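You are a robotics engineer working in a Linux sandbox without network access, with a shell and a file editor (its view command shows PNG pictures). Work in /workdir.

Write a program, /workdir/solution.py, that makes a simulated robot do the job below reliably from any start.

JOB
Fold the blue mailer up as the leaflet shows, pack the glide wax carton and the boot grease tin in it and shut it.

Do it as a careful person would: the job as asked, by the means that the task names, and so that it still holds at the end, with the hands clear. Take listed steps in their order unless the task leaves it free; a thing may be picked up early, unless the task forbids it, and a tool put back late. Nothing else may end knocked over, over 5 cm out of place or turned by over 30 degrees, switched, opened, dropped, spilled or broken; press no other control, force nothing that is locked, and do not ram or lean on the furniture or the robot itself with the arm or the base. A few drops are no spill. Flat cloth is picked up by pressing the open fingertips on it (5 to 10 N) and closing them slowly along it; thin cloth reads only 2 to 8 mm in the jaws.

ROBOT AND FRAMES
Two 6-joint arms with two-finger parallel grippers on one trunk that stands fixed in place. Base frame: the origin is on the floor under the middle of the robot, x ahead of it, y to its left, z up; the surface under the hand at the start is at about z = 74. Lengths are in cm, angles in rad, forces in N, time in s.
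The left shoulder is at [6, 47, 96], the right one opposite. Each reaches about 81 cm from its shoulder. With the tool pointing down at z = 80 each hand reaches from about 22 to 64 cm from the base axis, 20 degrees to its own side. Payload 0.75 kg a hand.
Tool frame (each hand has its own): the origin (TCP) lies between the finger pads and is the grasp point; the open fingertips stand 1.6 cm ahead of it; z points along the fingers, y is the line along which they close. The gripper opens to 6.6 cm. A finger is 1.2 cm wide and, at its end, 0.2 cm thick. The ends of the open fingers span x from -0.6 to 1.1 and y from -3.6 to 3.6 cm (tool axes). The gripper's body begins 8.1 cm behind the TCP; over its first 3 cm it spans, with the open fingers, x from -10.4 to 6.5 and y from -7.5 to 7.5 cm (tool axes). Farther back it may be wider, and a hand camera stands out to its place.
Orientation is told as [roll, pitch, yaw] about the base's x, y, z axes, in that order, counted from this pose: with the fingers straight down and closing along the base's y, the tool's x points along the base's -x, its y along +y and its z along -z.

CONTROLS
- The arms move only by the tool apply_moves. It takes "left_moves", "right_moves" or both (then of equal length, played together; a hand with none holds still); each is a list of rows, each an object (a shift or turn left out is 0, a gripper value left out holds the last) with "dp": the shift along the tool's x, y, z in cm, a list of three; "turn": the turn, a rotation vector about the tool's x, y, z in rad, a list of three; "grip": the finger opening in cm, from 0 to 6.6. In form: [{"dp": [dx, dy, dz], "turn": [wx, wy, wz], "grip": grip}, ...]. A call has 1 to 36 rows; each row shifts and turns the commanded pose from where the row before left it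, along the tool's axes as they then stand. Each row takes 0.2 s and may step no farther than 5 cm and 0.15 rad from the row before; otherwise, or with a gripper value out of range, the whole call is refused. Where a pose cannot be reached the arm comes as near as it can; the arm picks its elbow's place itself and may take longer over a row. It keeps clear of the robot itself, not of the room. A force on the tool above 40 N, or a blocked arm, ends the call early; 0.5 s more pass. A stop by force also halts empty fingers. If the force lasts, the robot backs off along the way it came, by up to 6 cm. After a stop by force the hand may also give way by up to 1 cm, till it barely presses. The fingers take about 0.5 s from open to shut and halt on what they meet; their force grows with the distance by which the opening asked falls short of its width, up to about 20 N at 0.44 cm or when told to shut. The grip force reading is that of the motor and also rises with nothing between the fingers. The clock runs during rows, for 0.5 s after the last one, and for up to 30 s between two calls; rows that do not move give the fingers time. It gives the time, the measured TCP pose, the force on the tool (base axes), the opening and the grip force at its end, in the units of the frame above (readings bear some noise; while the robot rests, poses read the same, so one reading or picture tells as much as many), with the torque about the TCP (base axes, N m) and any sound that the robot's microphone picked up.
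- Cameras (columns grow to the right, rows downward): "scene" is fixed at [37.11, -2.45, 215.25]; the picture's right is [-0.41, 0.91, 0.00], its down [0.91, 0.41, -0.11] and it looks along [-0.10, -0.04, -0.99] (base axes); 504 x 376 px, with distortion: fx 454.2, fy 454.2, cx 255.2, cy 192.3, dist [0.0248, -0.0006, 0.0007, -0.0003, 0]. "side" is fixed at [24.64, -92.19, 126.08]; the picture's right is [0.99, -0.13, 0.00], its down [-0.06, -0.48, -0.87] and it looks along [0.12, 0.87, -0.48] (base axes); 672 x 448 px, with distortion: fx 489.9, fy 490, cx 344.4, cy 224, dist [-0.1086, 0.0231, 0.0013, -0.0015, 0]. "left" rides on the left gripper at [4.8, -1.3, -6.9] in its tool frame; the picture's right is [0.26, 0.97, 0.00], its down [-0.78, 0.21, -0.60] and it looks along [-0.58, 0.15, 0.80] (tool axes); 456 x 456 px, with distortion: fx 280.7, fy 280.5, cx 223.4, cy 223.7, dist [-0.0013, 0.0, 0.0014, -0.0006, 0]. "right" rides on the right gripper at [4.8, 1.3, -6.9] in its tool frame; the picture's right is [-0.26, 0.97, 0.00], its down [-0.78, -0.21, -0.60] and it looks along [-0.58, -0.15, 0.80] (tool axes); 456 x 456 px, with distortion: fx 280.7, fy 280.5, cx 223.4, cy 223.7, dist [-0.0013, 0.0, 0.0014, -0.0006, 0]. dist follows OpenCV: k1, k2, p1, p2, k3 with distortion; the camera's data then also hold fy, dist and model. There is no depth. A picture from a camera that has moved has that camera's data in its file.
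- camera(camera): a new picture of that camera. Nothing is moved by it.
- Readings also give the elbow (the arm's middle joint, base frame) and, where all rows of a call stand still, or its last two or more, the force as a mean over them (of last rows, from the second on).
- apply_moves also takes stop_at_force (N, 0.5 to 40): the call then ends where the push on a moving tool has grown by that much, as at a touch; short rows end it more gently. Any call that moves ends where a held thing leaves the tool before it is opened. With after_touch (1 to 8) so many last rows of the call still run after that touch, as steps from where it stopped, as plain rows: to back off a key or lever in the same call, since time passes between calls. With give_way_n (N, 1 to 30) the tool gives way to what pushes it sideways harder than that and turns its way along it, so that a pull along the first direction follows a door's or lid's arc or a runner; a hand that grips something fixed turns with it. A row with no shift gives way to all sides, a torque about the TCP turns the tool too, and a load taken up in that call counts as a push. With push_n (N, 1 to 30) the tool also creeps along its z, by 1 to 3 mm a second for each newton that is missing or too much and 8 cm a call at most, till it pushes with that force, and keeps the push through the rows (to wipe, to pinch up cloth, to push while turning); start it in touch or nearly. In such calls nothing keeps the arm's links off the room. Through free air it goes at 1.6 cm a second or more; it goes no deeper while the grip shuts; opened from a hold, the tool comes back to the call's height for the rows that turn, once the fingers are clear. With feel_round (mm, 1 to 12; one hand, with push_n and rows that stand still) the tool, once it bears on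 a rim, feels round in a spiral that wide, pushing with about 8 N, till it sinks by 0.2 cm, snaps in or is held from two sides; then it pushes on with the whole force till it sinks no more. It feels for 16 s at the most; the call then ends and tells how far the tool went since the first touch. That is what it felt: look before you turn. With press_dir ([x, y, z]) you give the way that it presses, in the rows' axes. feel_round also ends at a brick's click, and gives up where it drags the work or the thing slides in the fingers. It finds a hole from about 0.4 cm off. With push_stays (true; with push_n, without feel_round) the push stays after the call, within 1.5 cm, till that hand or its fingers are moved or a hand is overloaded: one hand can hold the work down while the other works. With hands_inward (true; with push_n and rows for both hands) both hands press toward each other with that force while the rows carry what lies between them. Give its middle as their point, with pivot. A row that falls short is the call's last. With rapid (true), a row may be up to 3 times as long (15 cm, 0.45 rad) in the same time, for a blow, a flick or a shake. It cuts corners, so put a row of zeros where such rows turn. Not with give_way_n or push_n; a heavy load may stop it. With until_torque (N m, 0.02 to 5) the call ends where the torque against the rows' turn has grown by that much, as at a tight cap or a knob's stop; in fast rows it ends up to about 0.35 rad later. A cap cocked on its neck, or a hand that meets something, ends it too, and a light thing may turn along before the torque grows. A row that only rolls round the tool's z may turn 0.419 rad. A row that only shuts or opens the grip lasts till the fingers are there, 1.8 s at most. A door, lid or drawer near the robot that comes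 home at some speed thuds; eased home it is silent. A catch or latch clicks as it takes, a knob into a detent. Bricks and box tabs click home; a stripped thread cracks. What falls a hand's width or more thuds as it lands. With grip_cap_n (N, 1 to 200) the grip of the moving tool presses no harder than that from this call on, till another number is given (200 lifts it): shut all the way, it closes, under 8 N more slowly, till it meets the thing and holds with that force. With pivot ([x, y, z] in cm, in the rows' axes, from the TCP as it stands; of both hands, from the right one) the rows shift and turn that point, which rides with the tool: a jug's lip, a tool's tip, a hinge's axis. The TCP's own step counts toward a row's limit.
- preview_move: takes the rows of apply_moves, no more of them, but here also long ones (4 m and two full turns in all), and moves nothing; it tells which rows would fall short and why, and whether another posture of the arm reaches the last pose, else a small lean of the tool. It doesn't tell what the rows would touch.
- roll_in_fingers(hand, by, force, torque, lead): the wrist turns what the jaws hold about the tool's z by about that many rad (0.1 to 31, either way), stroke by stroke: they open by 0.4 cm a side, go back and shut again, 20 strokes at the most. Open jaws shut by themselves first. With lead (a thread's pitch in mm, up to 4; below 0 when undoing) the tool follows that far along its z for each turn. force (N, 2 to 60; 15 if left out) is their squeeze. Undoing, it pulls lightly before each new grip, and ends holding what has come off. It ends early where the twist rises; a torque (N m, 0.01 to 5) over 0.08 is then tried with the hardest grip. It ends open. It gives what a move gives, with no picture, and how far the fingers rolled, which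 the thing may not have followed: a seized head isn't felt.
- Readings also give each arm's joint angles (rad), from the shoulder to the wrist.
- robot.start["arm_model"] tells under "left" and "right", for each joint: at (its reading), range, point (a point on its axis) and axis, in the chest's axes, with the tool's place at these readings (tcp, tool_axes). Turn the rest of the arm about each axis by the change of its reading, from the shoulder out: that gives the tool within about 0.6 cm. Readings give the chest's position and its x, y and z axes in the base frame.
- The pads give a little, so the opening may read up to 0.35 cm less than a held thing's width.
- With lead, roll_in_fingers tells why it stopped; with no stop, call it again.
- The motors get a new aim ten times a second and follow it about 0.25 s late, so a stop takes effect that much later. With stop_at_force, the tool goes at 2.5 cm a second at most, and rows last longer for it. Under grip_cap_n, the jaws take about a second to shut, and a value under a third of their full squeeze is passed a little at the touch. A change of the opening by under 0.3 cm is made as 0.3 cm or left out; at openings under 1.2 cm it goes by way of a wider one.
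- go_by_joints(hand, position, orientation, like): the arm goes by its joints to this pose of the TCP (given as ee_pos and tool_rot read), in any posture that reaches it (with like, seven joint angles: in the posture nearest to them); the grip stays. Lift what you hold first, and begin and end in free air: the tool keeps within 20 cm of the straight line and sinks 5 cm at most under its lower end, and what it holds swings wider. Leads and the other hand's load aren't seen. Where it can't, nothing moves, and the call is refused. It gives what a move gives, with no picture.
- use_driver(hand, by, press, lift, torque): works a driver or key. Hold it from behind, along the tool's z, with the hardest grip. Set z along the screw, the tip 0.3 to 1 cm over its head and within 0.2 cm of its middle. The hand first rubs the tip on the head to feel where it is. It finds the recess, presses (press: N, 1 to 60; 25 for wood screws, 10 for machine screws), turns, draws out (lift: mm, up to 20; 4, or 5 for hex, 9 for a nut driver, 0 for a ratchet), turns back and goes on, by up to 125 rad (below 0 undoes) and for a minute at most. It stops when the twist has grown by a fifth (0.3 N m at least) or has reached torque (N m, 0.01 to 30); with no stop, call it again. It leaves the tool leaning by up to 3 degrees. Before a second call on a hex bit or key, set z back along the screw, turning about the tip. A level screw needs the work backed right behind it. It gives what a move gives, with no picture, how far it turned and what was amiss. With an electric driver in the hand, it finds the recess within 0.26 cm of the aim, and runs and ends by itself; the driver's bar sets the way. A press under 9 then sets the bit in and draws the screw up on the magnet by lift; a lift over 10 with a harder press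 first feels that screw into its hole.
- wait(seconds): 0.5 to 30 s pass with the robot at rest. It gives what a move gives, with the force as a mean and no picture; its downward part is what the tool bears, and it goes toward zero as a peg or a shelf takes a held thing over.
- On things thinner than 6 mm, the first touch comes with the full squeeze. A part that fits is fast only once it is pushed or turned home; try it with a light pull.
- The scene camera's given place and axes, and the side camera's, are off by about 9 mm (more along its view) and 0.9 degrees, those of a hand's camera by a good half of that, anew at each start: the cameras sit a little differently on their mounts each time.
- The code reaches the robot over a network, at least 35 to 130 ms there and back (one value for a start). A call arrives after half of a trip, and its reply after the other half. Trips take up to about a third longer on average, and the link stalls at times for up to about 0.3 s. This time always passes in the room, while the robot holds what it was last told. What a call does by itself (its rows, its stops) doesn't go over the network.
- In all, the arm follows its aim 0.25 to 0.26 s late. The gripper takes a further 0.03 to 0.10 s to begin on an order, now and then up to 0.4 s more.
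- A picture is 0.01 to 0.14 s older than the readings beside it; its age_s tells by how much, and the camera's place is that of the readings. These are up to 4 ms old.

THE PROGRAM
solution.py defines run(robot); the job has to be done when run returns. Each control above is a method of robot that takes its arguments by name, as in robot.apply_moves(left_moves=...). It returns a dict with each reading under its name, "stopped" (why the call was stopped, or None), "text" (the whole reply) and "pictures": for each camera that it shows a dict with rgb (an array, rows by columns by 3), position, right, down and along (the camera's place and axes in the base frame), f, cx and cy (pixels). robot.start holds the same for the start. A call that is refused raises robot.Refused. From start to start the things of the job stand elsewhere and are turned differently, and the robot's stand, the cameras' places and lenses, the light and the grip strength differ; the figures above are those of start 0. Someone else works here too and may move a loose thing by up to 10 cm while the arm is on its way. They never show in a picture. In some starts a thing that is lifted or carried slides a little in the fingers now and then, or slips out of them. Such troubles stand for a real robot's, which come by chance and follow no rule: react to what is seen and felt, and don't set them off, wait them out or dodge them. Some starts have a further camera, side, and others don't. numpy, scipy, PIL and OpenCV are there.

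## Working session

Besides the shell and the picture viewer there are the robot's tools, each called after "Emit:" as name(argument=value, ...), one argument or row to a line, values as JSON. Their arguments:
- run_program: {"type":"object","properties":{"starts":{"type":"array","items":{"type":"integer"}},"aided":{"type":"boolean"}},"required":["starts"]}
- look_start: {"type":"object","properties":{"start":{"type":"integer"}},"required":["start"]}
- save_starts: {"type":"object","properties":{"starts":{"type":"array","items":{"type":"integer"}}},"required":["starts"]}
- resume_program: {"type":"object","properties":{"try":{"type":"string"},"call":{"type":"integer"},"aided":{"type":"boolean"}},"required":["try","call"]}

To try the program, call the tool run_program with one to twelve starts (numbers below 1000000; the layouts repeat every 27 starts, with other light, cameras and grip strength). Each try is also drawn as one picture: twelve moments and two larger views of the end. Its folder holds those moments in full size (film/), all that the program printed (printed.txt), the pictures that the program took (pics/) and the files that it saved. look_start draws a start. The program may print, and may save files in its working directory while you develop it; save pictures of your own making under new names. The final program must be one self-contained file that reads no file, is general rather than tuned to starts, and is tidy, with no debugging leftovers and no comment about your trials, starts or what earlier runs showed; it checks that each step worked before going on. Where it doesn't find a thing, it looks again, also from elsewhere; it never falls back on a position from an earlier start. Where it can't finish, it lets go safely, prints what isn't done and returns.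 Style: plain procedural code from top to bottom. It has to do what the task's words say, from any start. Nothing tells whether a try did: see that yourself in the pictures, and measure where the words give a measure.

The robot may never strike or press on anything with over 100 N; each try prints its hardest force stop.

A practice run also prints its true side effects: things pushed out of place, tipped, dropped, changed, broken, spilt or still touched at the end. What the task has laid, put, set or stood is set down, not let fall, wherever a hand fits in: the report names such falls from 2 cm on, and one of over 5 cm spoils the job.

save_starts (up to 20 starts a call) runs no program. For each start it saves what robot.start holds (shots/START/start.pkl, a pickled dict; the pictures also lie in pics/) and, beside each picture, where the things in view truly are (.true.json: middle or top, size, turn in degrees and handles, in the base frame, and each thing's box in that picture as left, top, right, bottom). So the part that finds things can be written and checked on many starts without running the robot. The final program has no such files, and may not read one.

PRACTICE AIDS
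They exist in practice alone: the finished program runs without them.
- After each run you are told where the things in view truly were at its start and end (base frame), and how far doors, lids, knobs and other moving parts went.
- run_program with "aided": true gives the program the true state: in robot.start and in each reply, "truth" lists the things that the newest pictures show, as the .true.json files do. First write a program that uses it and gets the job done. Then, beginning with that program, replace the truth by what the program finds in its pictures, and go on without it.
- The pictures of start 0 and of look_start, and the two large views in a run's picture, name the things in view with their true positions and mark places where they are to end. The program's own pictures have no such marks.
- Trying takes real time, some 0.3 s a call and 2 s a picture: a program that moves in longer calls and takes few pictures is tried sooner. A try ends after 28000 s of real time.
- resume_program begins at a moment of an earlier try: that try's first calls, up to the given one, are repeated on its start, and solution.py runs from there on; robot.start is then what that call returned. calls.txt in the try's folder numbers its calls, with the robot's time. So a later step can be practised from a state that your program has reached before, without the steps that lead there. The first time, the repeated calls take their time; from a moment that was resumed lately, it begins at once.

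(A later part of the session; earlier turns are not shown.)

View /workdir/m064.png

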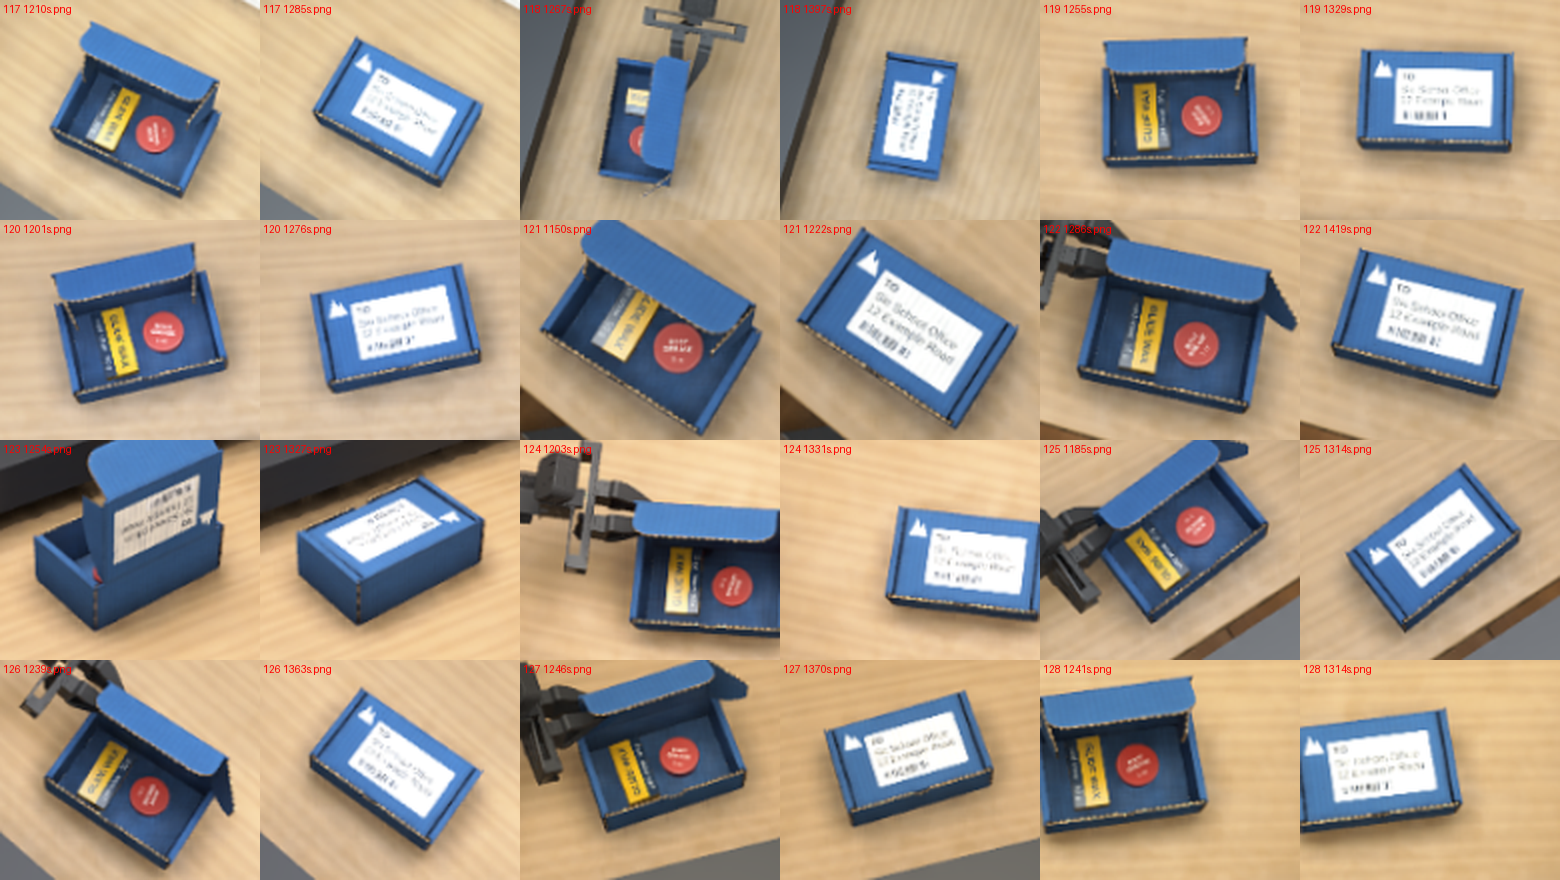

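Emit:
run_program(
  starts=[129,130,131,132,133,134,135,136,137,138,139,140],
  aided=false,
)

```text
start 129: the program ran to its end; ended at 1301 s after 636 calls; force stops 0; side effects: none; picture: runs/065_start129/film.png
truly, at the start (base frame, cm): blue mailer middle [27.2, -6.3, 74.1], turned -84.0 degrees; glide wax carton middle [32.6, 25.2, 74.9], turned 173.0 degrees; blue mailer inside top [27.6, -6.3, 74.3], turned -84.0 degrees; boot grease tin middle [44.9, -51.9, 74.9], turned 180.0 degrees; blue mailer right inner wall middle [29.4, -25.6, 74.1], turned to 0.0 degrees (shut 90.0, open 0.0); blue mailer left outer wall middle [25.8, 6.1, 74.1], turned to -0.0 degrees (shut 90.0, open 0.0); blue mailer right wall top middle [29.0, -22.2, 74.1], turned to 0.0 degrees (shut 90.0, open 0.0); blue mailer left back ear middle [34.6, 6.1, 74.1], turned to 0.0 degrees (shut 90.0, open 0.0); blue mailer left wall top middle [25.4, 9.6, 74.1], turned to 0.0 degrees (shut 90.0, open 0.0); blue mailer back wall middle [36.0, -5.3, 74.1], turned to -0.0 degrees (shut 90.0, open 0.0); blue mailer right back ear middle [37.1, -16.8, 74.1], turned to 0.0 degrees (shut 90.0, open 0.0); blue mailer left front ear middle [17.3, 4.2, 74.1], turned to -0.0 degrees (shut 90.0, open 0.0); blue mailer left inner wall middle [25.1, 13.0, 74.1], turned to 0.0 degrees (shut 90.0, open 0.0); blue mailer front wall middle [18.5, -7.3, 74.1], turned to 0.0 degrees (shut 90.0, open 0.0); blue mailer right outer wall middle [28.6, -18.7, 74.1], turned to -0.0 degrees (shut 90.0, open 0.0); blue mailer right lid wing middle [45.8, -14.8, 74.1], turned to 0.0 degrees (shut 90.0, open 0.0)
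truly, at the end (base frame, cm): blue mailer middle [34.1, 1.0, 74.1], turned -87.0 degrees; glide wax carton middle [34.2, 4.6, 75.2], turned 4.0 degrees; blue mailer inside top [34.5, 1.0, 74.3], turned -87.0 degrees; boot grease tin middle [34.4, -2.0, 75.2], turned -116.0 degrees; blue mailer left wall top middle [33.6, 10.0, 80.5], turned to 83.8 degrees (shut 90.0, open 0.0); blue mailer left outer wall middle [33.6, 10.3, 77.3], turned to 89.6 degrees (shut 90.0, open 0.0); blue mailer right wall top middle [34.7, -8.0, 80.5], turned to 84.9 degrees (shut 90.0, open 0.0); blue mailer left back ear middle [36.7, 10.2, 77.1], turned to 89.5 degrees (shut 90.0, open 0.0); blue mailer left inner wall middle [33.6, 9.6, 77.4], turned to 95.5 degrees (shut 90.0, open 0.0); blue mailer left front ear middle [30.4, 9.8, 77.2], turned to 89.5 degrees (shut 90.0, open 0.0); blue mailer left lid wing middle [33.8, 8.6, 78.0], turned to 103.2 degrees (shut 90.0, open 0.0); blue mailer right outer wall middle [34.7, -8.4, 77.3], turned to 89.6 degrees (shut 90.0, open 0.0); blue mailer right front ear middle [31.5, -8.2, 77.2], turned to 89.5 degrees (shut 90.0, open 0.0); blue mailer right inner wall middle [34.6, -7.6, 77.4], turned to 94.4 degrees (shut 90.0, open 0.0); blue mailer right back ear middle [37.7, -7.8, 77.1], turned to 89.5 degrees (shut 90.0, open 0.0); blue mailer right lid wing middle [34.7, -6.7, 78.0], turned to 103.2 degrees (shut 90.0, open 0.0)
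truly, parts that move: blue mailer right inner wall turns from 90 (shut) to 0 (open) degrees: 0 at the start, 0 to 99.7 on the way, 94.4 at the end; blue mailer left outer wall turns from 90 (shut) to 0 (open) degrees: -0 at the start, -0.3 to 90.4 on the way, 89.6 at the end; blue mailer right wall top turns from 90 (shut) to 0 (open) degrees: 0 at the start, -0.1 to 98.8 on the way, 84.9 at the end; blue mailer left back ear turns from 90 (shut) to 0 (open) degrees: 0 at the start, 0 to 164.9 on the way, 89.5 at the end; blue mailer left wall top turns from 90 (shut) to 0 (open) degrees: 0 at the start, 0 to 99.3 on the way, 83.8 at the end; blue mailer back wall turns from 90 (shut) to 0 (open) degrees: -0 at the start, -0 to 91.2 on the way, 91 at the end; blue mailer right back ear turns from 90 (shut) to 0 (open) degrees: 0 at the start, 0 to 151.6 on the way, 89.5 at the end; blue mailer left front ear turns from 90 (shut) to 0 (open) degrees: -0 at the start, -11.9 to 144.8 on the way, 89.5 at the end
The mailer is folded, packed and shut.

start 130: the program ran to its end; ended at 1391 s after 682 calls; force stops 0; side effects: none; picture: runs/065_start130/film.png
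truly, at the start (base frame, cm): blue mailer middle [34.1, -3.1, 74.1], turned -78.0 degrees; glide wax carton middle [36.3, 30.1, 74.9], turned 115.0 degrees; blue mailer inside top [34.5, -3.0, 74.3], turned -78.0 degrees; boot grease tin middle [28.5, -32.1, 74.9], turned 161.0 degrees; blue mailer right wall top middle [37.6, -18.7, 74.1], turned to 0.0 degrees (shut 90.0, open 0.0); blue mailer right outer wall middle [36.8, -15.3, 74.1], turned to -0.0 degrees (shut 90.0, open 0.0); blue mailer right inner wall middle [38.3, -22.1, 74.1], turned to 0.0 degrees (shut 90.0, open 0.0); blue mailer right front ear middle [28.2, -16.2, 74.1], turned to -0.0 degrees (shut 90.0, open 0.0); blue mailer right back ear middle [45.1, -12.5, 74.1], turned to 0.0 degrees (shut 90.0, open 0.0); blue mailer front wall middle [25.6, -5.0, 74.1], turned to 0.0 degrees (shut 90.0, open 0.0); blue mailer back wall middle [42.7, -1.2, 74.1], turned to -0.0 degrees (shut 90.0, open 0.0); blue mailer right lid wing middle [53.5, -9.6, 74.1], turned to 0.0 degrees (shut 90.0, open 0.0); blue mailer left wall top middle [30.7, 12.5, 74.1], turned to 0.0 degrees (shut 90.0, open 0.0); blue mailer left inner wall middle [29.9, 15.8, 74.1], turned to 0.0 degrees (shut 90.0, open 0.0); blue mailer left outer wall middle [31.4, 9.1, 74.1], turned to -0.0 degrees (shut 90.0, open 0.0); blue mailer left back ear middle [40.1, 10.0, 74.1], turned to 0.0 degrees (shut 90.0, open 0.0)
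truly, at the end (base frame, cm): blue mailer middle [34.2, 1.0, 74.1], turned -88.0 degrees; glide wax carton middle [34.2, 4.5, 75.2], turned 3.0 degrees; blue mailer inside top [34.6, 1.0, 74.3], turned -88.0 degrees; boot grease tin middle [34.5, -1.8, 75.2], turned -138.0 degrees; blue mailer left wall top middle [33.9, 10.0, 80.5], turned to 82.9 degrees (shut 90.0, open 0.0); blue mailer left outer wall middle [33.9, 10.4, 77.3], turned to 89.6 degrees (shut 90.0, open 0.0); blue mailer right wall top middle [34.5, -8.0, 80.5], turned to 85.9 degrees (shut 90.0, open 0.0); blue mailer left front ear middle [30.7, 9.9, 77.2], turned to 89.5 degrees (shut 90.0, open 0.0); blue mailer left inner wall middle [33.9, 9.7, 77.4], turned to 96.4 degrees (shut 90.0, open 0.0); blue mailer left back ear middle [37.0, 10.1, 77.1], turned to 89.5 degrees (shut 90.0, open 0.0); blue mailer left lid wing middle [34.1, 8.7, 78.0], turned to 103.2 degrees (shut 90.0, open 0.0); blue mailer right outer wall middle [34.5, -8.3, 77.3], turned to 89.6 degrees (shut 90.0, open 0.0); blue mailer right front ear middle [31.3, -8.1, 77.2], turned to 89.5 degrees (shut 90.0, open 0.0); blue mailer right inner wall middle [34.4, -7.6, 77.4], turned to 93.4 degrees (shut 90.0, open 0.0); blue mailer right back ear middle [37.6, -7.9, 77.1], turned to 89.5 degrees (shut 90.0, open 0.0); blue mailer right lid wing middle [34.5, -6.6, 78.0], turned to 103.2 degrees (shut 90.0, open 0.0)
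truly, parts that move: blue mailer right wall top turns from 90 (shut) to 0 (open) degrees: 0 at the start, 0 to 99.3 on the way, 85.9 at the end; blue mailer right outer wall turns from 90 (shut) to 0 (open) degrees: -0 at the start, -0.2 to 90.4 on the way, 89.6 at the end; blue mailer right inner wall turns from 90 (shut) to 0 (open) degrees: 0 at the start, -0.3 to 98.9 on the way, 93.4 at the end; blue mailer right front ear turns from 90 (shut) to 0 (open) degrees: -0 at the start, -12.1 to 148.8 on the way, 89.5 at the end; blue mailer right back ear turns from 90 (shut) to 0 (open) degrees: 0 at the start, 0 to 151 on the way, 89.5 at the end; blue mailer front wall turns from 90 (shut) to 0 (open) degrees: 0 at the start, 0 to 142.2 on the way, 89.4 at the end; blue mailer back wall turns from 90 (shut) to 0 (open) degrees: -0 at the start, -0 to 91.1 on the way, 91 at the end; blue mailer right lid wing turns from 90 (shut) to 0 (open) degrees: 0 at the start, 0 to 172 on the way, 103.2 at the end
The mailer is folded, packed and shut.

start 131: the program ran to its end; ended at 1261 s after 629 calls; force stops 0; side effects: none; picture: runs/065_start131/film.png
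truly, at the start (base frame, cm): blue mailer middle [28.0, -7.3, 74.1], turned -96.0 degrees; glide wax carton middle [36.5, 24.9, 74.9], turned 140.0 degrees; blue mailer inside top [28.4, -7.3, 74.3], turned -96.0 degrees; boot grease tin middle [31.6, -35.9, 74.9], turned -38.0 degrees; blue mailer left back ear middle [37.7, 3.3, 74.1], turned to 0.0 degrees (shut 90.0, open 0.0); blue mailer left outer wall middle [29.2, 5.2, 74.1], turned to -0.0 degrees (shut 90.0, open 0.0); blue mailer left wall top middle [29.5, 8.6, 74.1], turned to 0.0 degrees (shut 90.0, open 0.0); blue mailer left inner wall middle [29.9, 12.0, 74.1], turned to 0.0 degrees (shut 90.0, open 0.0); blue mailer left lid wing middle [46.4, 1.5, 74.1], turned to 0.0 degrees (shut 90.0, open 0.0); blue mailer back wall middle [36.8, -8.1, 74.1], turned to -0.0 degrees (shut 90.0, open 0.0); blue mailer left front ear middle [20.5, 5.0, 74.1], turned to -0.0 degrees (shut 90.0, open 0.0); blue mailer lid middle [45.4, -9.0, 74.1], turned to -0.0 degrees (shut 90.0, open 0.0); blue mailer front wall middle [19.3, -6.4, 74.1], turned to 0.0 degrees (shut 90.0, open 0.0); blue mailer right lid wing middle [44.4, -19.5, 74.1], turned to 0.0 degrees (shut 90.0, open 0.0); blue mailer tuck flap middle [53.6, -9.8, 74.1], turned to -0.0 degrees (shut 90.0, open 0.0); blue mailer right back ear middle [35.5, -19.6, 74.1], turned to 0.0 degrees (shut 90.0, open 0.0)
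truly, at the end (base frame, cm): blue mailer middle [35.1, 0.9, 74.1], turned -85.0 degrees; glide wax carton middle [35.1, 4.8, 75.2], turned 7.0 degrees; blue mailer inside top [35.5, 0.9, 74.3], turned -85.0 degrees; boot grease tin middle [35.6, -1.5, 75.2], turned 21.0 degrees; blue mailer left wall top middle [34.2, 9.9, 80.5], turned to 82.9 degrees (shut 90.0, open 0.0); blue mailer left outer wall middle [34.2, 10.2, 77.3], turned to 89.6 degrees (shut 90.0, open 0.0); blue mailer left back ear middle [37.3, 10.2, 77.1], turned to 89.5 degrees (shut 90.0, open 0.0); blue mailer left inner wall middle [34.3, 9.5, 77.4], turned to 96.4 degrees (shut 90.0, open 0.0); blue mailer left front ear middle [31.1, 9.6, 77.2], turned to 89.5 degrees (shut 90.0, open 0.0); blue mailer left lid wing middle [34.5, 8.5, 78.0], turned to 103.2 degrees (shut 90.0, open 0.0); blue mailer right wall top middle [35.9, -8.1, 80.5], turned to 85.9 degrees (shut 90.0, open 0.0); blue mailer right front ear middle [32.8, -8.4, 77.2], turned to 89.5 degrees (shut 90.0, open 0.0); blue mailer right outer wall middle [36.0, -8.4, 77.3], turned to 89.6 degrees (shut 90.0, open 0.0); blue mailer right inner wall middle [35.9, -7.7, 77.4], turned to 93.4 degrees (shut 90.0, open 0.0); blue mailer right lid wing middle [35.9, -6.7, 78.0], turned to 103.2 degrees (shut 90.0, open 0.0); blue mailer right back ear middle [39.0, -7.8, 77.1], turned to 89.5 degrees (shut 90.0, open 0.0)
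truly, parts that move: blue mailer left back ear turns from 90 (shut) to 0 (open) degrees: 0 at the start, 0 to 153.2 on the way, 89.5 at the end; blue mailer left outer wall turns from 90 (shut) to 0 (open) degrees: -0 at the start, -0 to 90.4 on the way, 89.6 at the end; blue mailer left wall top turns from 90 (shut) to 0 (open) degrees: 0 at the start, -0.1 to 99.4 on the way, 82.9 at the end; blue mailer left inner wall turns from 90 (shut) to 0 (open) degrees: 0 at the start, 0 to 99 on the way, 96.4 at the end; blue mailer left lid wing turns from 90 (shut) to 0 (open) degrees: 0 at the start, 0 to 172 on the way, 103.2 at the end; blue mailer back wall turns from 90 (shut) to 0 (open) degrees: -0 at the start, -0 to 91.2 on the way, 91.1 at the end; blue mailer left front ear turns from 90 (shut) to 0 (open) degrees: -0 at the start, -12.3 to 144.5 on the way, 89.5 at the end; blue mailer lid turns from 90 (shut) to 0 (open) degrees: -0 at the start, -2.1 to 91.3 on the way, 91.3 at the end
The mailer is folded, packed and shut.

start 132: the program ran to its end; ended at 1254 s after 619 calls; force stops 0; side effects: none; picture: runs/065_start132/film.png
truly, at the start (base frame, cm): blue mailer middle [23.2, 1.2, 74.1], turned -92.0 degrees; glide wax carton middle [41.8, 29.1, 74.9], turned 110.0 degrees; blue mailer inside top [23.6, 1.2, 74.3], turned -92.0 degrees; boot grease tin middle [46.5, -15.4, 74.9], turned 71.0 degrees; blue mailer right back ear middle [31.4, -10.6, 74.1], turned to 0.0 degrees (shut 90.0, open 0.0); blue mailer right lid wing middle [40.2, -10.0, 74.1], turned to 0.0 degrees (shut 90.0, open 0.0); blue mailer back wall middle [32.0, 0.8, 74.1], turned to -0.0 degrees (shut 90.0, open 0.0); blue mailer right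 outer wall middle [22.7, -11.3, 74.1], turned to -0.0 degrees (shut 90.0, open 0.0); blue mailer right wall top middle [22.5, -14.8, 74.1], turned to 0.0 degrees (shut 90.0, open 0.0); blue mailer lid middle [40.6, 0.5, 74.1], turned to -0.0 degrees (shut 90.0, open 0.0); blue mailer right inner wall middle [22.4, -18.2, 74.1], turned to 0.0 degrees (shut 90.0, open 0.0); blue mailer left back ear middle [32.4, 12.3, 74.1], turned to 0.0 degrees (shut 90.0, open 0.0); blue mailer left wall top middle [23.9, 17.2, 74.1], turned to 0.0 degrees (shut 90.0, open 0.0); blue mailer left inner wall middle [24.0, 20.6, 74.1], turned to 0.0 degrees (shut 90.0, open 0.0); blue mailer tuck flap middle [48.9, 0.1, 74.1], turned to -0.0 degrees (shut 90.0, open 0.0); blue mailer left outer wall middle [23.7, 13.7, 74.1], turned to -0.0 degrees (shut 90.0, open 0.0)
truly, at the end (base frame, cm): blue mailer middle [33.2, 0.9, 74.1], turned -84.0 degrees; glide wax carton middle [33.3, 4.5, 75.2], turned 5.0 degrees; blue mailer inside top [33.6, 1.0, 74.3], turned -84.0 degrees; boot grease tin middle [33.9, -1.6, 75.2], turned 112.0 degrees; blue mailer left wall top middle [32.3, 9.9, 80.5], turned to 81.3 degrees (shut 90.0, open 0.0); blue mailer right wall top middle [34.1, -8.0, 80.5], turned to 85.4 degrees (shut 90.0, open 0.0); blue mailer left outer wall middle [32.3, 10.3, 77.3], turned to 89.6 degrees (shut 90.0, open 0.0); blue mailer left back ear middle [35.4, 10.2, 77.1], turned to 89.5 degrees (shut 90.0, open 0.0); blue mailer left inner wall middle [32.3, 9.5, 77.5], turned to 97.9 degrees (shut 90.0, open 0.0); blue mailer right outer wall middle [34.1, -8.4, 77.3], turned to 89.6 degrees (shut 90.0, open 0.0); blue mailer left lid wing middle [32.5, 8.6, 78.0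], turned to 103.2 degrees (shut 90.0, open 0.0); blue mailer right inner wall middle [34.1, -7.6, 77.4], turned to 93.9 degrees (shut 90.0, open 0.0); blue mailer right back ear middle [37.2, -7.7, 77.1], turned to 89.5 degrees (shut 90.0, open 0.0); blue mailer right lid wing middle [34.0, -6.7, 78.0], turned to 103.2 degrees (shut 90.0, open 0.0); blue mailer lid middle [33.2, 0.9, 80.2], turned to 91.2 degrees (shut 90.0, open 0.0); blue mailer back wall middle [38.8, 1.5, 77.3], turned to 91.2 degrees (shut 90.0, open 0.0)
truly, parts that move: blue mailer right back ear turns from 90 (shut) to 0 (open) degrees: 0 at the start, 0 to 148.3 on the way, 89.5 at the end; blue mailer right lid wing turns from 90 (shut) to 0 (open) degrees: 0 at the start, 0 to 172 on the way, 103.2 at the end; blue mailer back wall turns from 90 (shut) to 0 (open) degrees: -0 at the start, -0 to 91.2 on the way, 91.2 at the end; blue mailer right outer wall turns from 90 (shut) to 0 (open) degrees: -0 at the start, -0.5 to 90.4 on the way, 89.6 at the end; blue mailer right wall top turns from 90 (shut) to 0 (open) degrees: 0 at the start, 0 to 98.5 on the way, 85.4 at the end; blue mailer lid turns from 90 (shut) to 0 (open) degrees: -0 at the start, -1.2 to 91.2 on the way, 91.2 at the end; blue mailer right inner wall turns from 90 (shut) to 0 (open) degrees: 0 at the start, 0 to 99 on the way, 93.9 at the end; blue mailer left back ear turns from 90 (shut) to 0 (open) degrees: 0 at the start, 0 to 151.7 on the way, 89.5 at the end
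The mailer is folded, packed and shut.

start 133: the program ran to its end; ended at 1313 s after 633 calls; force stops 0; side effects: none; picture: runs/065_start133/film.png
truly, at the start (base frame, cm): blue mailer middle [22.3, -3.2, 74.1], turned -86.0 degrees; glide wax carton middle [33.2, 25.3, 74.9], turned 154.0 degrees; blue mailer inside top [22.7, -3.2, 74.3], turned -86.0 degrees; boot grease tin middle [31.9, -40.8, 74.9], turned 40.0 degrees; blue mailer left back ear middle [30.1, 8.9, 74.1], turned to 0.0 degrees (shut 90.0, open 0.0); blue mailer back wall middle [31.1, -2.6, 74.1], turned to -0.0 degrees (shut 90.0, open 0.0); blue mailer right lid wing middle [40.4, -12.5, 74.1], turned to 0.0 degrees (shut 90.0, open 0.0); blue mailer right inner wall middle [23.6, -22.6, 74.1], turned to 0.0 degrees (shut 90.0, open 0.0); blue mailer right back ear middle [31.7, -14.1, 74.1], turned to 0.0 degrees (shut 90.0, open 0.0); blue mailer left outer wall middle [21.4, 9.3, 74.1], turned to -0.0 degrees (shut 90.0, open 0.0); blue mailer left lid wing middle [39.0, 8.5, 74.1], turned to 0.0 degrees (shut 90.0, open 0.0); blue mailer right wall top middle [23.4, -19.2, 74.1], turned to 0.0 degrees (shut 90.0, open 0.0); blue mailer left wall top middle [21.2, 12.7, 74.1], turned to 0.0 degrees (shut 90.0, open 0.0); blue mailer lid middle [39.7, -2.0, 74.1], turned to -0.0 degrees (shut 90.0, open 0.0); blue mailer left inner wall middle [20.9, 16.2, 74.1], turned to 0.0 degrees (shut 90.0, open 0.0); blue mailer right outer wall middle [23.1, -15.7, 74.1], turned to -0.0 degrees (shut 90.0, open 0.0)
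truly, at the end (base frame, cm): blue mailer middle [35.1, 0.4, 74.1], turned -88.0 degrees; glide wax carton middle [35.4, 4.0, 75.2], turned 4.0 degrees; blue mailer inside top [35.5, 0.4, 74.3], turned -88.0 degrees; boot grease tin middle [35.7, -2.5, 75.2], turned 99.0 degrees; blue mailer left wall top middle [34.8, 9.4, 80.5], turned to 82.5 degrees (shut 90.0, open 0.0); blue mailer right wall top middle [35.5, -8.6, 80.5], turned to 82.2 degrees (shut 90.0, open 0.0); blue mailer left outer wall middle [34.7, 9.7, 77.3], turned to 89.6 degrees (shut 90.0, open 0.0); blue mailer left inner wall middle [34.8, 9.0, 77.4], turned to 96.7 degrees (shut 90.0, open 0.0); blue mailer left back ear middle [37.9, 9.5, 77.1], turned to 89.5 degrees (shut 90.0, open 0.0); blue mailer left lid wing middle [34.9, 8.1, 78.0], turned to 103.2 degrees (shut 90.0, open 0.0); blue mailer right outer wall middle [35.5, -9.0, 77.3], turned to 89.6 degrees (shut 90.0, open 0.0); blue mailer right inner wall middle [35.5, -8.2, 77.4], turned to 97.1 degrees (shut 90.0, open 0.0); blue mailer right back ear middle [38.6, -8.5, 77.1], turned to 89.5 degrees (shut 90.0, open 0.0); blue mailer right lid wing middle [35.6, -7.3, 78.0], turned to 103.2 degrees (shut 90.0, open 0.0); blue mailer lid middle [35.2, 0.4, 80.2], turned to 91.4 degrees (shut 90.0, open 0.0); blue mailer front wall middle [29.5, 0.1, 77.3], turned to 89.4 degrees (shut 90.0, open 0.0)
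truly, parts that move: blue mailer left back ear turns from 90 (shut) to 0 (open) degrees: 0 at the start, 0 to 152.3 on the way, 89.5 at the end; blue mailer back wall turns from 90 (shut) to 0 (open) degrees: -0 at the start, -0 to 91.2 on the way, 91 at the end; blue mailer right lid wing turns from 90 (shut) to 0 (open) degrees: 0 at the start, 0 to 172 on the way, 103.2 at the end; blue mailer right inner wall turns from 90 (shut) to 0 (open) degrees: 0 at the start, 0 to 109.9 on the way, 97.1 at the end; blue mailer right back ear turns from 90 (shut) to 0 (open) degrees: 0 at the start, 0 to 153.4 on the way, 89.5 at the end; blue mailer left outer wall turns from 90 (shut) to 0 (open) degrees: -0 at the start, -0.1 to 90.4 on the way, 89.6 at the end; blue mailer left lid wing turns from 90 (shut) to 0 (open) degrees: 0 at the start, 0 to 172 on the way, 103.2 at the end; blue mailer right wall top turns from 90 (shut) to 0 (open) degrees: 0 at the start, -0.1 to 92.6 on the way, 82.2 at the end
The mailer is folded, packed and shut.

start 134: the program ran to its end; ended at 1290 s after 627 calls; force stops 0; side effects: none; picture: runs/065_start134/film.png
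truly, at the start (base frame, cm): blue mailer middle [34.9, -2.9, 74.1], turned -92.0 degrees; glide wax carton middle [53.9, 16.7, 74.9], turned -14.0 degrees; blue mailer inside top [35.3, -2.9, 74.3], turned -92.0 degrees; boot grease tin middle [40.4, -35.0, 74.9], turned 9.0 degrees; blue mailer right inner wall middle [34.3, -22.3, 74.1], turned to 0.0 degrees (shut 90.0, open 0.0); blue mailer right wall top middle [34.4, -18.9, 74.1], turned to 0.0 degrees (shut 90.0, open 0.0); blue mailer right outer wall middle [34.5, -15.4, 74.1], turned to -0.0 degrees (shut 90.0, open 0.0); blue mailer right back ear middle [43.2, -14.7, 74.1], turned to 0.0 degrees (shut 90.0, open 0.0); blue mailer left front ear middle [26.6, 8.8, 74.1], turned to -0.0 degrees (shut 90.0, open 0.0); blue mailer right front ear middle [25.9, -14.2, 74.1], turned to -0.0 degrees (shut 90.0, open 0.0); blue mailer left outer wall middle [35.3, 9.6, 74.1], turned to -0.0 degrees (shut 90.0, open 0.0); blue mailer front wall middle [26.1, -2.7, 74.1], turned to 0.0 degrees (shut 90.0, open 0.0); blue mailer left wall top middle [35.4, 13.1, 74.1], turned to 0.0 degrees (shut 90.0, open 0.0); blue mailer left inner wall middle [35.5, 16.5, 74.1], turned to 0.0 degrees (shut 90.0, open 0.0); blue mailer right lid wing middle [52.0, -14.0, 74.1], turned to 0.0 degrees (shut 90.0, open 0.0); blue mailer back wall middle [43.7, -3.2, 74.1], turned to -0.0 degrees (shut 90.0, open 0.0)
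truly, at the end (base frame, cm): blue mailer middle [34.3, 1.4, 74.1], turned -86.0 degrees; glide wax carton middle [34.4, 4.8, 75.2], turned 5.0 degrees; blue mailer inside top [34.7, 1.4, 74.3], turned -86.0 degrees; boot grease tin middle [34.9, -1.4, 75.2], turned 67.0 degrees; blue mailer left wall top middle [33.8, 10.4, 80.5], turned to 85.2 degrees (shut 90.0, open 0.0); blue mailer left outer wall middle [33.8, 10.7, 77.3], turned to 89.6 degrees (shut 90.0, open 0.0); blue mailer right wall top middle [34.9, -7.6, 80.5], turned to 85.7 degrees (shut 90.0, open 0.0); blue mailer left inner wall middle [33.8, 10.0, 77.4], turned to 94.1 degrees (shut 90.0, open 0.0); blue mailer left back ear middle [36.9, 10.6, 77.1], turned to 89.5 degrees (shut 90.0, open 0.0); blue mailer left front ear middle [30.6, 10.2, 77.2], turned to 89.5 degrees (shut 90.0, open 0.0); blue mailer left lid wing middle [34.0, 9.0, 78.0], turned to 103.2 degrees (shut 90.0, open 0.0); blue mailer right outer wall middle [34.9, -8.0, 77.3], turned to 89.6 degrees (shut 90.0, open 0.0); blue mailer right front ear middle [31.7, -7.8, 77.2], turned to 89.5 degrees (shut 90.0, open 0.0); blue mailer right inner wall middle [34.9, -7.3, 77.4], turned to 93.7 degrees (shut 90.0, open 0.0); blue mailer right back ear middle [38.0, -7.4, 77.1], turned to 89.5 degrees (shut 90.0, open 0.0); blue mailer right lid wing middle [34.9, -6.3, 78.0], turned to 103.2 degrees (shut 90.0, open 0.0)
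truly, parts that move: blue mailer right inner wall turns from 90 (shut) to 0 (open) degrees: 0 at the start, 0 to 99.5 on the way, 93.7 at the end; blue mailer right wall top turns from 90 (shut) to 0 (open) degrees: 0 at the start, 0 to 98.9 on the way, 85.7 at the end; blue mailer right outer wall turns from 90 (shut) to 0 (open) degrees: -0 at the start, -0 to 90.4 on the way, 89.6 at the end; blue mailer right back ear turns from 90 (shut) to 0 (open) degrees: 0 at the start, 0 to 152.5 on the way, 89.5 at the end; blue mailer left front ear turns from 90 (shut) to 0 (open) degrees: -0 at the start, -12.5 to 142.8 on the way, 89.5 at the end; blue mailer right front ear turns from 90 (shut) to 0 (open) degrees: -0 at the start, -12.5 to 142 on the way, 89.5 at the end; blue mailer left outer wall turns from 90 (shut) to 0 (open) degrees: -0 at the start, -0 to 90.4 on the way, 89.6 at the end; blue mailer front wall turns from 90 (shut) to 0 (open) degrees: 0 at the start, 0 to 142.4 on the way, 89.3 at the end
The mailer is folded, packed and shut.

start 135: the program ran to its end; ended at 1507 s after 731 calls; force stops 0; side effects: none; picture: runs/065_start135/film.png
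truly, at the start (base frame, cm): blue mailer middle [32.4, -14.9, 74.1], turned -85.0 degrees; glide wax carton middle [29.8, 22.1, 74.9], turned -142.0 degrees; blue mailer inside top [32.8, -14.8, 74.3], turned -85.0 degrees; boot grease tin middle [33.0, -44.3, 74.9], turned -34.0 degrees; blue mailer left wall top middle [31.1, 1.1, 74.1], turned to 0.0 degrees (shut 90.0, open 0.0); blue mailer left outer wall middle [31.4, -2.4, 74.1], turned to -0.0 degrees (shut 90.0, open 0.0); blue mailer left inner wall middle [30.8, 4.5, 74.1], turned to 0.0 degrees (shut 90.0, open 0.0); blue mailer left front ear middle [22.8, -4.2, 74.1], turned to -0.0 degrees (shut 90.0, open 0.0); blue mailer right inner wall middle [34.1, -34.2, 74.1], turned to 0.0 degrees (shut 90.0, open 0.0); blue mailer right wall top middle [33.8, -30.8, 74.1], turned to 0.0 degrees (shut 90.0, open 0.0); blue mailer right outer wall middle [33.5, -27.3, 74.1], turned to -0.0 degrees (shut 90.0, open 0.0); blue mailer left back ear middle [40.1, -2.7, 74.1], turned to 0.0 degrees (shut 90.0, open 0.0); blue mailer right back ear middle [42.1, -25.6, 74.1], turned to 0.0 degrees (shut 90.0, open 0.0); blue mailer front wall middle [23.7, -15.6, 74.1], turned to 0.0 degrees (shut 90.0, open 0.0); blue mailer right front ear middle [24.8, -27.1, 74.1], turned to -0.0 degrees (shut 90.0, open 0.0); blue mailer right lid wing middle [50.8, -23.8, 74.1], turned to 0.0 degrees (shut 90.0, open 0.0)
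truly, at the end (base frame, cm): blue mailer middle [34.0, 1.5, 74.1], turned -88.0 degrees; glide wax carton middle [34.4, 5.2, 75.2], turned -178.0 degrees; blue mailer inside top [34.4, 1.5, 74.3], turned -88.0 degrees; boot grease tin middle [34.6, -1.3, 75.2], turned 35.0 degrees; blue mailer left wall top middle [33.7, 10.5, 80.5], turned to 82.7 degrees (shut 90.0, open 0.0); blue mailer left outer wall middle [33.7, 10.8, 77.3], turned to 89.6 degrees (shut 90.0, open 0.0); blue mailer left inner wall middle [33.7, 10.1, 77.4], turned to 96.6 degrees (shut 90.0, open 0.0); blue mailer left front ear middle [30.5, 10.4, 77.2], turned to 89.5 degrees (shut 90.0, open 0.0); blue mailer left back ear middle [36.8, 10.6, 77.1], turned to 89.5 degrees (shut 90.0, open 0.0); blue mailer left lid wing middle [33.9, 9.2, 78.0], turned to 103.2 degrees (shut 90.0, open 0.0); blue mailer right wall top middle [34.2, -7.5, 80.5], turned to 82.8 degrees (shut 90.0, open 0.0); blue mailer right outer wall middle [34.2, -7.9, 77.3], turned to 89.6 degrees (shut 90.0, open 0.0); blue mailer right front ear middle [31.1, -7.6, 77.2], turned to 89.5 degrees (shut 90.0, open 0.0); blue mailer right inner wall middle [34.2, -7.1, 77.4], turned to 96.5 degrees (shut 90.0, open 0.0); blue mailer right back ear middle [37.3, -7.4, 77.1], turned to 89.5 degrees (shut 90.0, open 0.0); blue mailer right lid wing middle [34.3, -6.2, 78.0], turned to 103.2 degrees (shut 90.0, open 0.0)
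truly, parts that move: blue mailer left wall top turns from 90 (shut) to 0 (open) degrees: 0 at the start, 0 to 99.4 on the way, 82.7 at the end; blue mailer left outer wall turns from 90 (shut) to 0 (open) degrees: -0 at the start, -0 to 90.4 on the way, 89.6 at the end; blue mailer left inner wall turns from 90 (shut) to 0 (open) degrees: 0 at the start, -0.1 to 108.8 on the way, 96.6 at the end; blue mailer left front ear turns from 90 (shut) to 0 (open) degrees: -0 at the start, -13.5 to 139 on the way, 89.5 at the end; blue mailer right inner wall turns from 90 (shut) to 0 (open) degrees: 0 at the start, 0 to 109.4 on the way, 96.5 at the end; blue mailer right wall top turns from 90 (shut) to 0 (open) degrees: 0 at the start, -0.1 to 99.4 on the way, 82.8 at the end; blue mailer right outer wall turns from 90 (shut) to 0 (open) degrees: -0 at the start, -0 to 90.4 on the way, 89.6 at the end; blue mailer left back ear turns from 90 (shut) to 0 (open) degrees: 0 at the start, 0 to 166.8 on the way, 89.5 at the end
The mailer is folded, packed and shut.

start 136: the program ran to its end; ended at 1261 s after 637 calls; force stops 0; side effects: none; picture: runs/065_start136/film.png
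truly, at the start (base frame, cm): blue mailer middle [28.4, 2.2, 74.1], turned -80.0 degrees; glide wax carton middle [54.6, 26.4, 74.9], turned 37.0 degrees; blue mailer inside top [28.8, 2.3, 74.3], turned -80.0 degrees; boot grease tin middle [40.0, -29.0, 74.9], turned -120.0 degrees; blue mailer right outer wall middle [30.5, -10.1, 74.1], turned to -0.0 degrees (shut 90.0, open 0.0); blue mailer right wall top middle [31.1, -13.6, 74.1], turned to 0.0 degrees (shut 90.0, open 0.0); blue mailer right back ear middle [38.9, -7.7, 74.1], turned to 0.0 degrees (shut 90.0, open 0.0); blue mailer right inner wall middle [31.6, -17.0, 74.1], turned to 0.0 degrees (shut 90.0, open 0.0); blue mailer right front ear middle [21.8, -10.6, 74.1], turned to -0.0 degrees (shut 90.0, open 0.0); blue mailer right lid wing middle [47.4, -5.3, 74.1], turned to 0.0 degrees (shut 90.0, open 0.0); blue mailer back wall middle [37.1, 3.6, 74.1], turned to -0.0 degrees (shut 90.0, open 0.0); blue mailer front wall middle [19.8, 0.7, 74.1], turned to 0.0 degrees (shut 90.0, open 0.0); blue mailer lid middle [45.6, 5.1, 74.1], turned to -0.0 degrees (shut 90.0, open 0.0); blue mailer left back ear middle [35.1, 15.0, 74.1], turned to 0.0 degrees (shut 90.0, open 0.0); blue mailer left outer wall middle [26.3, 14.5, 74.1], turned to -0.0 degrees (shut 90.0, open 0.0); blue mailer tuck flap middle [53.8, 6.4, 74.1], turned to -0.0 degrees (shut 90.0, open 0.0)
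truly, at the end (base frame, cm): blue mailer middle [33.1, 1.4, 74.1], turned -85.0 degrees; glide wax carton middle [33.1, 5.0, 75.2], turned 6.0 degrees; blue mailer inside top [33.5, 1.4, 74.3], turned -85.0 degrees; boot grease tin middle [33.7, -1.6, 75.2], turned -68.0 degrees; blue mailer left wall top middle [32.2, 10.4, 80.5], turned to 82.6 degrees (shut 90.0, open 0.0); blue mailer left outer wall middle [32.2, 10.7, 77.3], turned to 89.6 degrees (shut 90.0, open 0.0); blue mailer left back ear middle [35.3, 10.7, 77.1], turned to 89.5 degrees (shut 90.0, open 0.0); blue mailer left inner wall middle [32.3, 10.0, 77.4], turned to 96.6 degrees (shut 90.0, open 0.0); blue mailer left front ear middle [29.1, 10.1, 77.2], turned to 89.5 degrees (shut 90.0, open 0.0); blue mailer left lid wing middle [32.5, 9.0, 78.0], turned to 103.2 degrees (shut 90.0, open 0.0); blue mailer right wall top middle [33.9, -7.6, 80.5], turned to 84.6 degrees (shut 90.0, open 0.0); blue mailer right outer wall middle [34.0, -7.9, 77.3], turned to 89.6 degrees (shut 90.0, open 0.0); blue mailer right front ear middle [30.8, -7.9, 77.2], turned to 89.5 degrees (shut 90.0, open 0.0); blue mailer right inner wall middle [33.9, -7.2, 77.4], turned to 94.7 degrees (shut 90.0, open 0.0); blue mailer right back ear middle [37.0, -7.3, 77.1], turned to 89.5 degrees (shut 90.0, open 0.0); blue mailer right lid wing middle [33.9, -6.2, 78.0], turned to 103.2 degrees (shut 90.0, open 0.0)
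truly, parts that move: blue mailer right outer wall turns from 90 (shut) to 0 (open) degrees: -0 at the start, -0.3 to 90.4 on the way, 89.6 at the end; blue mailer right wall top turns from 90 (shut) to 0 (open) degrees: 0 at the start, 0 to 98.5 on the way, 84.6 at the end; blue mailer right back ear turns from 90 (shut) to 0 (open) degrees: 0 at the start, 0 to 152.4 on the way, 89.5 at the end; blue mailer right inner wall turns from 90 (shut) to 0 (open) degrees: 0 at the start, 0 to 100.2 on the way, 94.7 at the end; blue mailer right front ear turns from 90 (shut) to 0 (open) degrees: -0 at the start, -11.3 to 147.8 on the way, 89.5 at the end; blue mailer right lid wing turns from 90 (shut) to 0 (open) degrees: 0 at the start, 0 to 172 on the way, 103.2 at the end; blue mailer back wall turns from 90 (shut) to 0 (open) degrees: -0 at the start, -0 to 91.2 on the way, 91 at the end; blue mailer front wall turns from 90 (shut) to 0 (open) degrees: 0 at the start, 0 to 141.8 on the way, 89.4 at the end
The mailer is folded, packed and shut.

start 137: the program ran to its end; ended at 1300 s after 645 calls; force stops 0; side effects: none; picture: runs/065_start137/film.png
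truly, at the start (base frame, cm): blue mailer middle [34.1, 11.0, 74.1], turned -52.0 degrees; glide wax carton middle [34.6, 43.3, 74.9], turned 89.0 degrees; blue mailer inside top [34.4, 11.2, 74.3], turned -52.0 degrees; boot grease tin middle [52.0, -23.3, 74.9], turned -71.0 degrees; blue mailer right front ear middle [34.5, -3.4, 74.1], turned to -0.0 degrees (shut 90.0, open 0.0); blue mailer left back ear middle [33.7, 25.3, 74.1], turned to 0.0 degrees (shut 90.0, open 0.0); blue mailer left lid wing middle [41.2, 30.1, 74.1], turned to 0.0 degrees (shut 90.0, open 0.0); blue mailer right outer wall middle [41.9, 1.2, 74.1], turned to -0.0 degrees (shut 90.0, open 0.0); blue mailer right wall top middle [44.0, -1.6, 74.1], turned to 0.0 degrees (shut 90.0, open 0.0); blue mailer right inner wall middle [46.2, -4.3, 74.1], turned to 0.0 degrees (shut 90.0, open 0.0); blue mailer left wall top middle [24.2, 23.5, 74.1], turned to 0.0 degrees (shut 90.0, open 0.0); blue mailer left inner wall middle [22.0, 26.2, 74.1], turned to 0.0 degrees (shut 90.0, open 0.0); blue mailer front wall middle [27.2, 5.5, 74.1], turned to 0.0 degrees (shut 90.0, open 0.0); blue mailer left outer wall middle [26.3, 20.7, 74.1], turned to -0.0 degrees (shut 90.0, open 0.0); blue mailer lid middle [47.8, 21.8, 74.1], turned to -0.0 degrees (shut 90.0, open 0.0); blue mailer back wall middle [41.0, 16.4, 74.1], turned to -0.0 degrees (shut 90.0, open 0.0)
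truly, at the end (base frame, cm): blue mailer middle [33.5, 1.6, 74.1], turned -86.0 degrees; glide wax carton middle [33.8, 5.3, 75.2], turned 6.0 degrees; blue mailer inside top [33.9, 1.7, 74.3], turned -86.0 degrees; boot grease tin middle [34.4, -1.2, 75.2], turned -48.0 degrees; blue mailer left wall top middle [32.9, 10.6, 80.5], turned to 82.5 degrees (shut 90.0, open 0.0); blue mailer left outer wall middle [32.8, 11.0, 77.3], turned to 89.6 degrees (shut 90.0, open 0.0); blue mailer left back ear middle [35.9, 10.8, 77.1], turned to 89.5 degrees (shut 90.0, open 0.0); blue mailer left inner wall middle [32.9, 10.3, 77.4], turned to 96.8 degrees (shut 90.0, open 0.0); blue mailer left front ear middle [29.7, 10.4, 77.2], turned to 89.5 degrees (shut 90.0, open 0.0); blue mailer left lid wing middle [33.1, 9.3, 78.0], turned to 103.2 degrees (shut 90.0, open 0.0); blue mailer right wall top middle [34.2, -7.4, 80.5], turned to 86.2 degrees (shut 90.0, open 0.0); blue mailer right outer wall middle [34.2, -7.7, 77.3], turned to 89.6 degrees (shut 90.0, open 0.0); blue mailer right front ear middle [31.0, -7.6, 77.2], turned to 89.5 degrees (shut 90.0, open 0.0); blue mailer right inner wall middle [34.2, -7.0, 77.4], turned to 93.2 degrees (shut 90.0, open 0.0); blue mailer right back ear middle [37.3, -7.1, 77.1], turned to 89.5 degrees (shut 90.0, open 0.0); blue mailer right lid wing middle [34.2, -6.0, 78.0], turned to 103.2 degrees (shut 90.0, open 0.0)
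truly, parts that move: blue mailer right front ear turns from 90 (shut) to 0 (open) degrees: -0 at the start, -12.5 to 141.4 on the way, 89.5 at the end; blue mailer left back ear turns from 90 (shut) to 0 (open) degrees: 0 at the start, 0 to 159.6 on the way, 89.5 at the end; blue mailer left lid wing turns from 90 (shut) to 0 (open) degrees: 0 at the start, 0 to 172 on the way, 103.2 at the end; blue mailer right outer wall turns from 90 (shut) to 0 (open) degrees: -0 at the start, -0.3 to 90.4 on the way, 89.6 at the end; blue mailer right wall top turns from 90 (shut) to 0 (open) degrees: 0 at the start, -0.1 to 98.4 on the way, 86.2 at the end; blue mailer right inner wall turns from 90 (shut) to 0 (open) degrees: 0 at the start, 0 to 99 on the way, 93.2 at the end; blue mailer left wall top turns from 90 (shut) to 0 (open) degrees: 0 at the start, -0.1 to 99.6 on the way, 82.5 at the end; blue mailer left inner wall turns from 90 (shut) to 0 (open) degrees: 0 at the start, 0 to 99.1 on the way, 96.8 at the end
The mailer is folded, packed and shut.

start 138: the program ran to its end; ended at 1233 s after 601 calls; force stops 0; side effects: none; picture: runs/065_start138/film.png
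truly, at the start (base frame, cm): blue mailer middle [28.6, -3.8, 74.1], turned -98.0 degrees; glide wax carton middle [33.1, 29.9, 74.9], turned -64.0 degrees; blue mailer inside top [29.0, -3.8, 74.3], turned -98.0 degrees; boot grease tin middle [48.1, -31.7, 74.9], turned -142.0 degrees; blue mailer left outer wall middle [30.2, 8.6, 74.1], turned to -0.0 degrees (shut 90.0, open 0.0); blue mailer left wall top middle [30.7, 12.1, 74.1], turned to 0.0 degrees (shut 90.0, open 0.0); blue mailer left back ear middle [38.7, 6.5, 74.1], turned to 0.0 degrees (shut 90.0, open 0.0); blue mailer left inner wall middle [31.2, 15.5, 74.1], turned to 0.0 degrees (shut 90.0, open 0.0); blue mailer left front ear middle [21.5, 8.8, 74.1], turned to -0.0 degrees (shut 90.0, open 0.0); blue mailer left lid wing middle [47.3, 4.3, 74.1], turned to 0.0 degrees (shut 90.0, open 0.0); blue mailer back wall middle [37.3, -4.9, 74.1], turned to -0.0 degrees (shut 90.0, open 0.0); blue mailer front wall middle [19.9, -2.6, 74.1], turned to 0.0 degrees (shut 90.0, open 0.0); blue mailer right back ear middle [35.6, -16.3, 74.1], turned to 0.0 degrees (shut 90.0, open 0.0); blue mailer right outer wall middle [26.9, -16.2, 74.1], turned to -0.0 degrees (shut 90.0, open 0.0); blue mailer right wall top middle [26.4, -19.6, 74.1], turned to 0.0 degrees (shut 90.0, open 0.0); blue mailer lid middle [45.9, -6.1, 74.1], turned to -0.0 degrees (shut 90.0, open 0.0)
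truly, at the end (base frame, cm): blue mailer middle [33.9, 1.5, 74.1], turned -86.0 degrees; glide wax carton middle [34.3, 5.1, 75.2], turned -176.0 degrees; blue mailer inside top [34.3, 1.5, 74.3], turned -86.0 degrees; boot grease tin middle [34.2, -1.0, 75.2], turned -99.0 degrees; blue mailer left wall top middle [33.3, 10.5, 80.5], turned to 82.9 degrees (shut 90.0, open 0.0); blue mailer left outer wall middle [33.2, 10.8, 77.3], turned to 89.6 degrees (shut 90.0, open 0.0); blue mailer right wall top middle [34.5, -7.5, 80.5], turned to 84.7 degrees (shut 90.0, open 0.0); blue mailer left back ear middle [36.3, 10.7, 77.1], turned to 89.5 degrees (shut 90.0, open 0.0); blue mailer left inner wall middle [33.3, 10.1, 77.4], turned to 96.4 degrees (shut 90.0, open 0.0); blue mailer left front ear middle [30.1, 10.3, 77.2], turned to 89.5 degrees (shut 90.0, open 0.0); blue mailer left lid wing middle [33.5, 9.2, 78.0], turned to 103.2 degrees (shut 90.0, open 0.0); blue mailer right outer wall middle [34.5, -7.8, 77.3], turned to 89.6 degrees (shut 90.0, open 0.0); blue mailer right front ear middle [31.3, -7.7, 77.2], turned to 89.5 degrees (shut 90.0, open 0.0); blue mailer right inner wall middle [34.5, -7.1, 77.4], turned to 94.6 degrees (shut 90.0, open 0.0); blue mailer right back ear middle [37.6, -7.3, 77.1], turned to 89.5 degrees (shut 90.0, open 0.0); blue mailer right lid wing middle [34.5, -6.1, 78.0], turned to 103.2 degrees (shut 90.0, open 0.0)
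truly, parts that move: blue mailer left outer wall turns from 90 (shut) to 0 (open) degrees: -0 at the start, -0.6 to 90.4 on the way, 89.6 at the end; blue mailer left wall top turns from 90 (shut) to 0 (open) degrees: 0 at the start, -0.1 to 99.5 on the way, 82.9 at the end; blue mailer left back ear turns from 90 (shut) to 0 (open) degrees: 0 at the start, 0 to 148.6 on the way, 89.5 at the end; blue mailer left inner wall turns from 90 (shut) to 0 (open) degrees: 0 at the start, -0.5 to 109.5 on the way, 96.4 at the end; blue mailer left front ear turns from 90 (shut) to 0 (open) degrees: -0 at the start, -12.8 to 139.5 on the way, 89.5 at the end; blue mailer left lid wing turns from 90 (shut) to 0 (open) degrees: 0 at the start, -0.3 to 172 on the way, 103.2 at the end; blue mailer back wall turns from 90 (shut) to 0 (open) degrees: -0 at the start, -0 to 91.2 on the way, 91.1 at the end; blue mailer front wall turns from 90 (shut) to 0 (open) degrees: 0 at the start, 0 to 142.6 on the way, 89.2 at the end
The mailer is folded, packed and shut.

start 139: the program ran to its end; ended at 1247 s after 632 calls; force stops 0; side effects: none; picture: runs/065_start139/film.png
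truly, at the start (base frame, cm): blue mailer middle [28.8, -8.7, 74.1], turned -66.0 degrees; glide wax carton middle [42.4, 24.0, 74.9], turned 115.0 degrees; blue mailer inside top [29.2, -8.5, 74.3], turned -66.0 degrees; boot grease tin middle [39.6, -47.5, 74.9], turned 108.0 degrees; blue mailer right inner wall middle [36.6, -26.4, 74.1], turned to 0.0 degrees (shut 90.0, open 0.0); blue mailer right wall top middle [35.3, -23.3, 74.1], turned to 0.0 degrees (shut 90.0, open 0.0); blue mailer right outer wall middle [33.8, -20.1, 74.1], turned to -0.0 degrees (shut 90.0, open 0.0); blue mailer left back ear middle [32.1, 5.3, 74.1], turned to 0.0 degrees (shut 90.0, open 0.0); blue mailer right front ear middle [25.5, -22.7, 74.1], turned to -0.0 degrees (shut 90.0, open 0.0); blue mailer left outer wall middle [23.7, 2.8, 74.1], turned to -0.0 degrees (shut 90.0, open 0.0); blue mailer left wall top middle [22.3, 5.9, 74.1], turned to 0.0 degrees (shut 90.0, open 0.0); blue mailer right back ear middle [41.4, -15.7, 74.1], turned to 0.0 degrees (shut 90.0, open 0.0); blue mailer left inner wall middle [20.9, 9.1, 74.1], turned to 0.0 degrees (shut 90.0, open 0.0); blue mailer back wall middle [36.8, -5.1, 74.1], turned to -0.0 degrees (shut 90.0, open 0.0); blue mailer left lid wing middle [40.5, 8.0, 74.1], turned to 0.0 degrees (shut 90.0, open 0.0); blue mailer left front ear middle [16.2, -1.7, 74.1], turned to -0.0 degrees (shut 90.0, open 0.0)
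truly, at the end (base frame, cm): blue mailer middle [34.9, 0.7, 74.1], turned -86.0 degrees; glide wax carton middle [35.4, 4.2, 75.2], turned 4.0 degrees; blue mailer inside top [35.3, 0.7, 74.3], turned -86.0 degrees; boot grease tin middle [35.4, -2.3, 75.2], turned -166.0 degrees; blue mailer left wall top middle [34.3, 9.7, 80.5], turned to 83.7 degrees (shut 90.0, open 0.0); blue mailer left outer wall middle [34.3, 10.0, 77.3], turned to 89.6 degrees (shut 90.0, open 0.0); blue mailer right wall top middle [35.5, -8.3, 80.5], turned to 85.8 degrees (shut 90.0, open 0.0); blue mailer left back ear middle [37.4, 9.9, 77.1], turned to 89.5 degrees (shut 90.0, open 0.0); blue mailer left inner wall middle [34.3, 9.3, 77.4], turned to 95.6 degrees (shut 90.0, open 0.0); blue mailer left front ear middle [31.1, 9.5, 77.2], turned to 89.5 degrees (shut 90.0, open 0.0); blue mailer left lid wing middle [34.5, 8.3, 78.0], turned to 103.3 degrees (shut 90.0, open 0.0); blue mailer right outer wall middle [35.5, -8.7, 77.3], turned to 89.6 degrees (shut 90.0, open 0.0); blue mailer right front ear middle [32.3, -8.5, 77.2], turned to 89.5 degrees (shut 90.0, open 0.0); blue mailer right inner wall middle [35.4, -7.9, 77.4], turned to 93.6 degrees (shut 90.0, open 0.0); blue mailer right back ear middle [38.5, -8.1, 77.1], turned to 89.5 degrees (shut 90.0, open 0.0); blue mailer right lid wing middle [35.5, -7.0, 78.0], turned to 103.3 degrees (shut 90.0, open 0.0)
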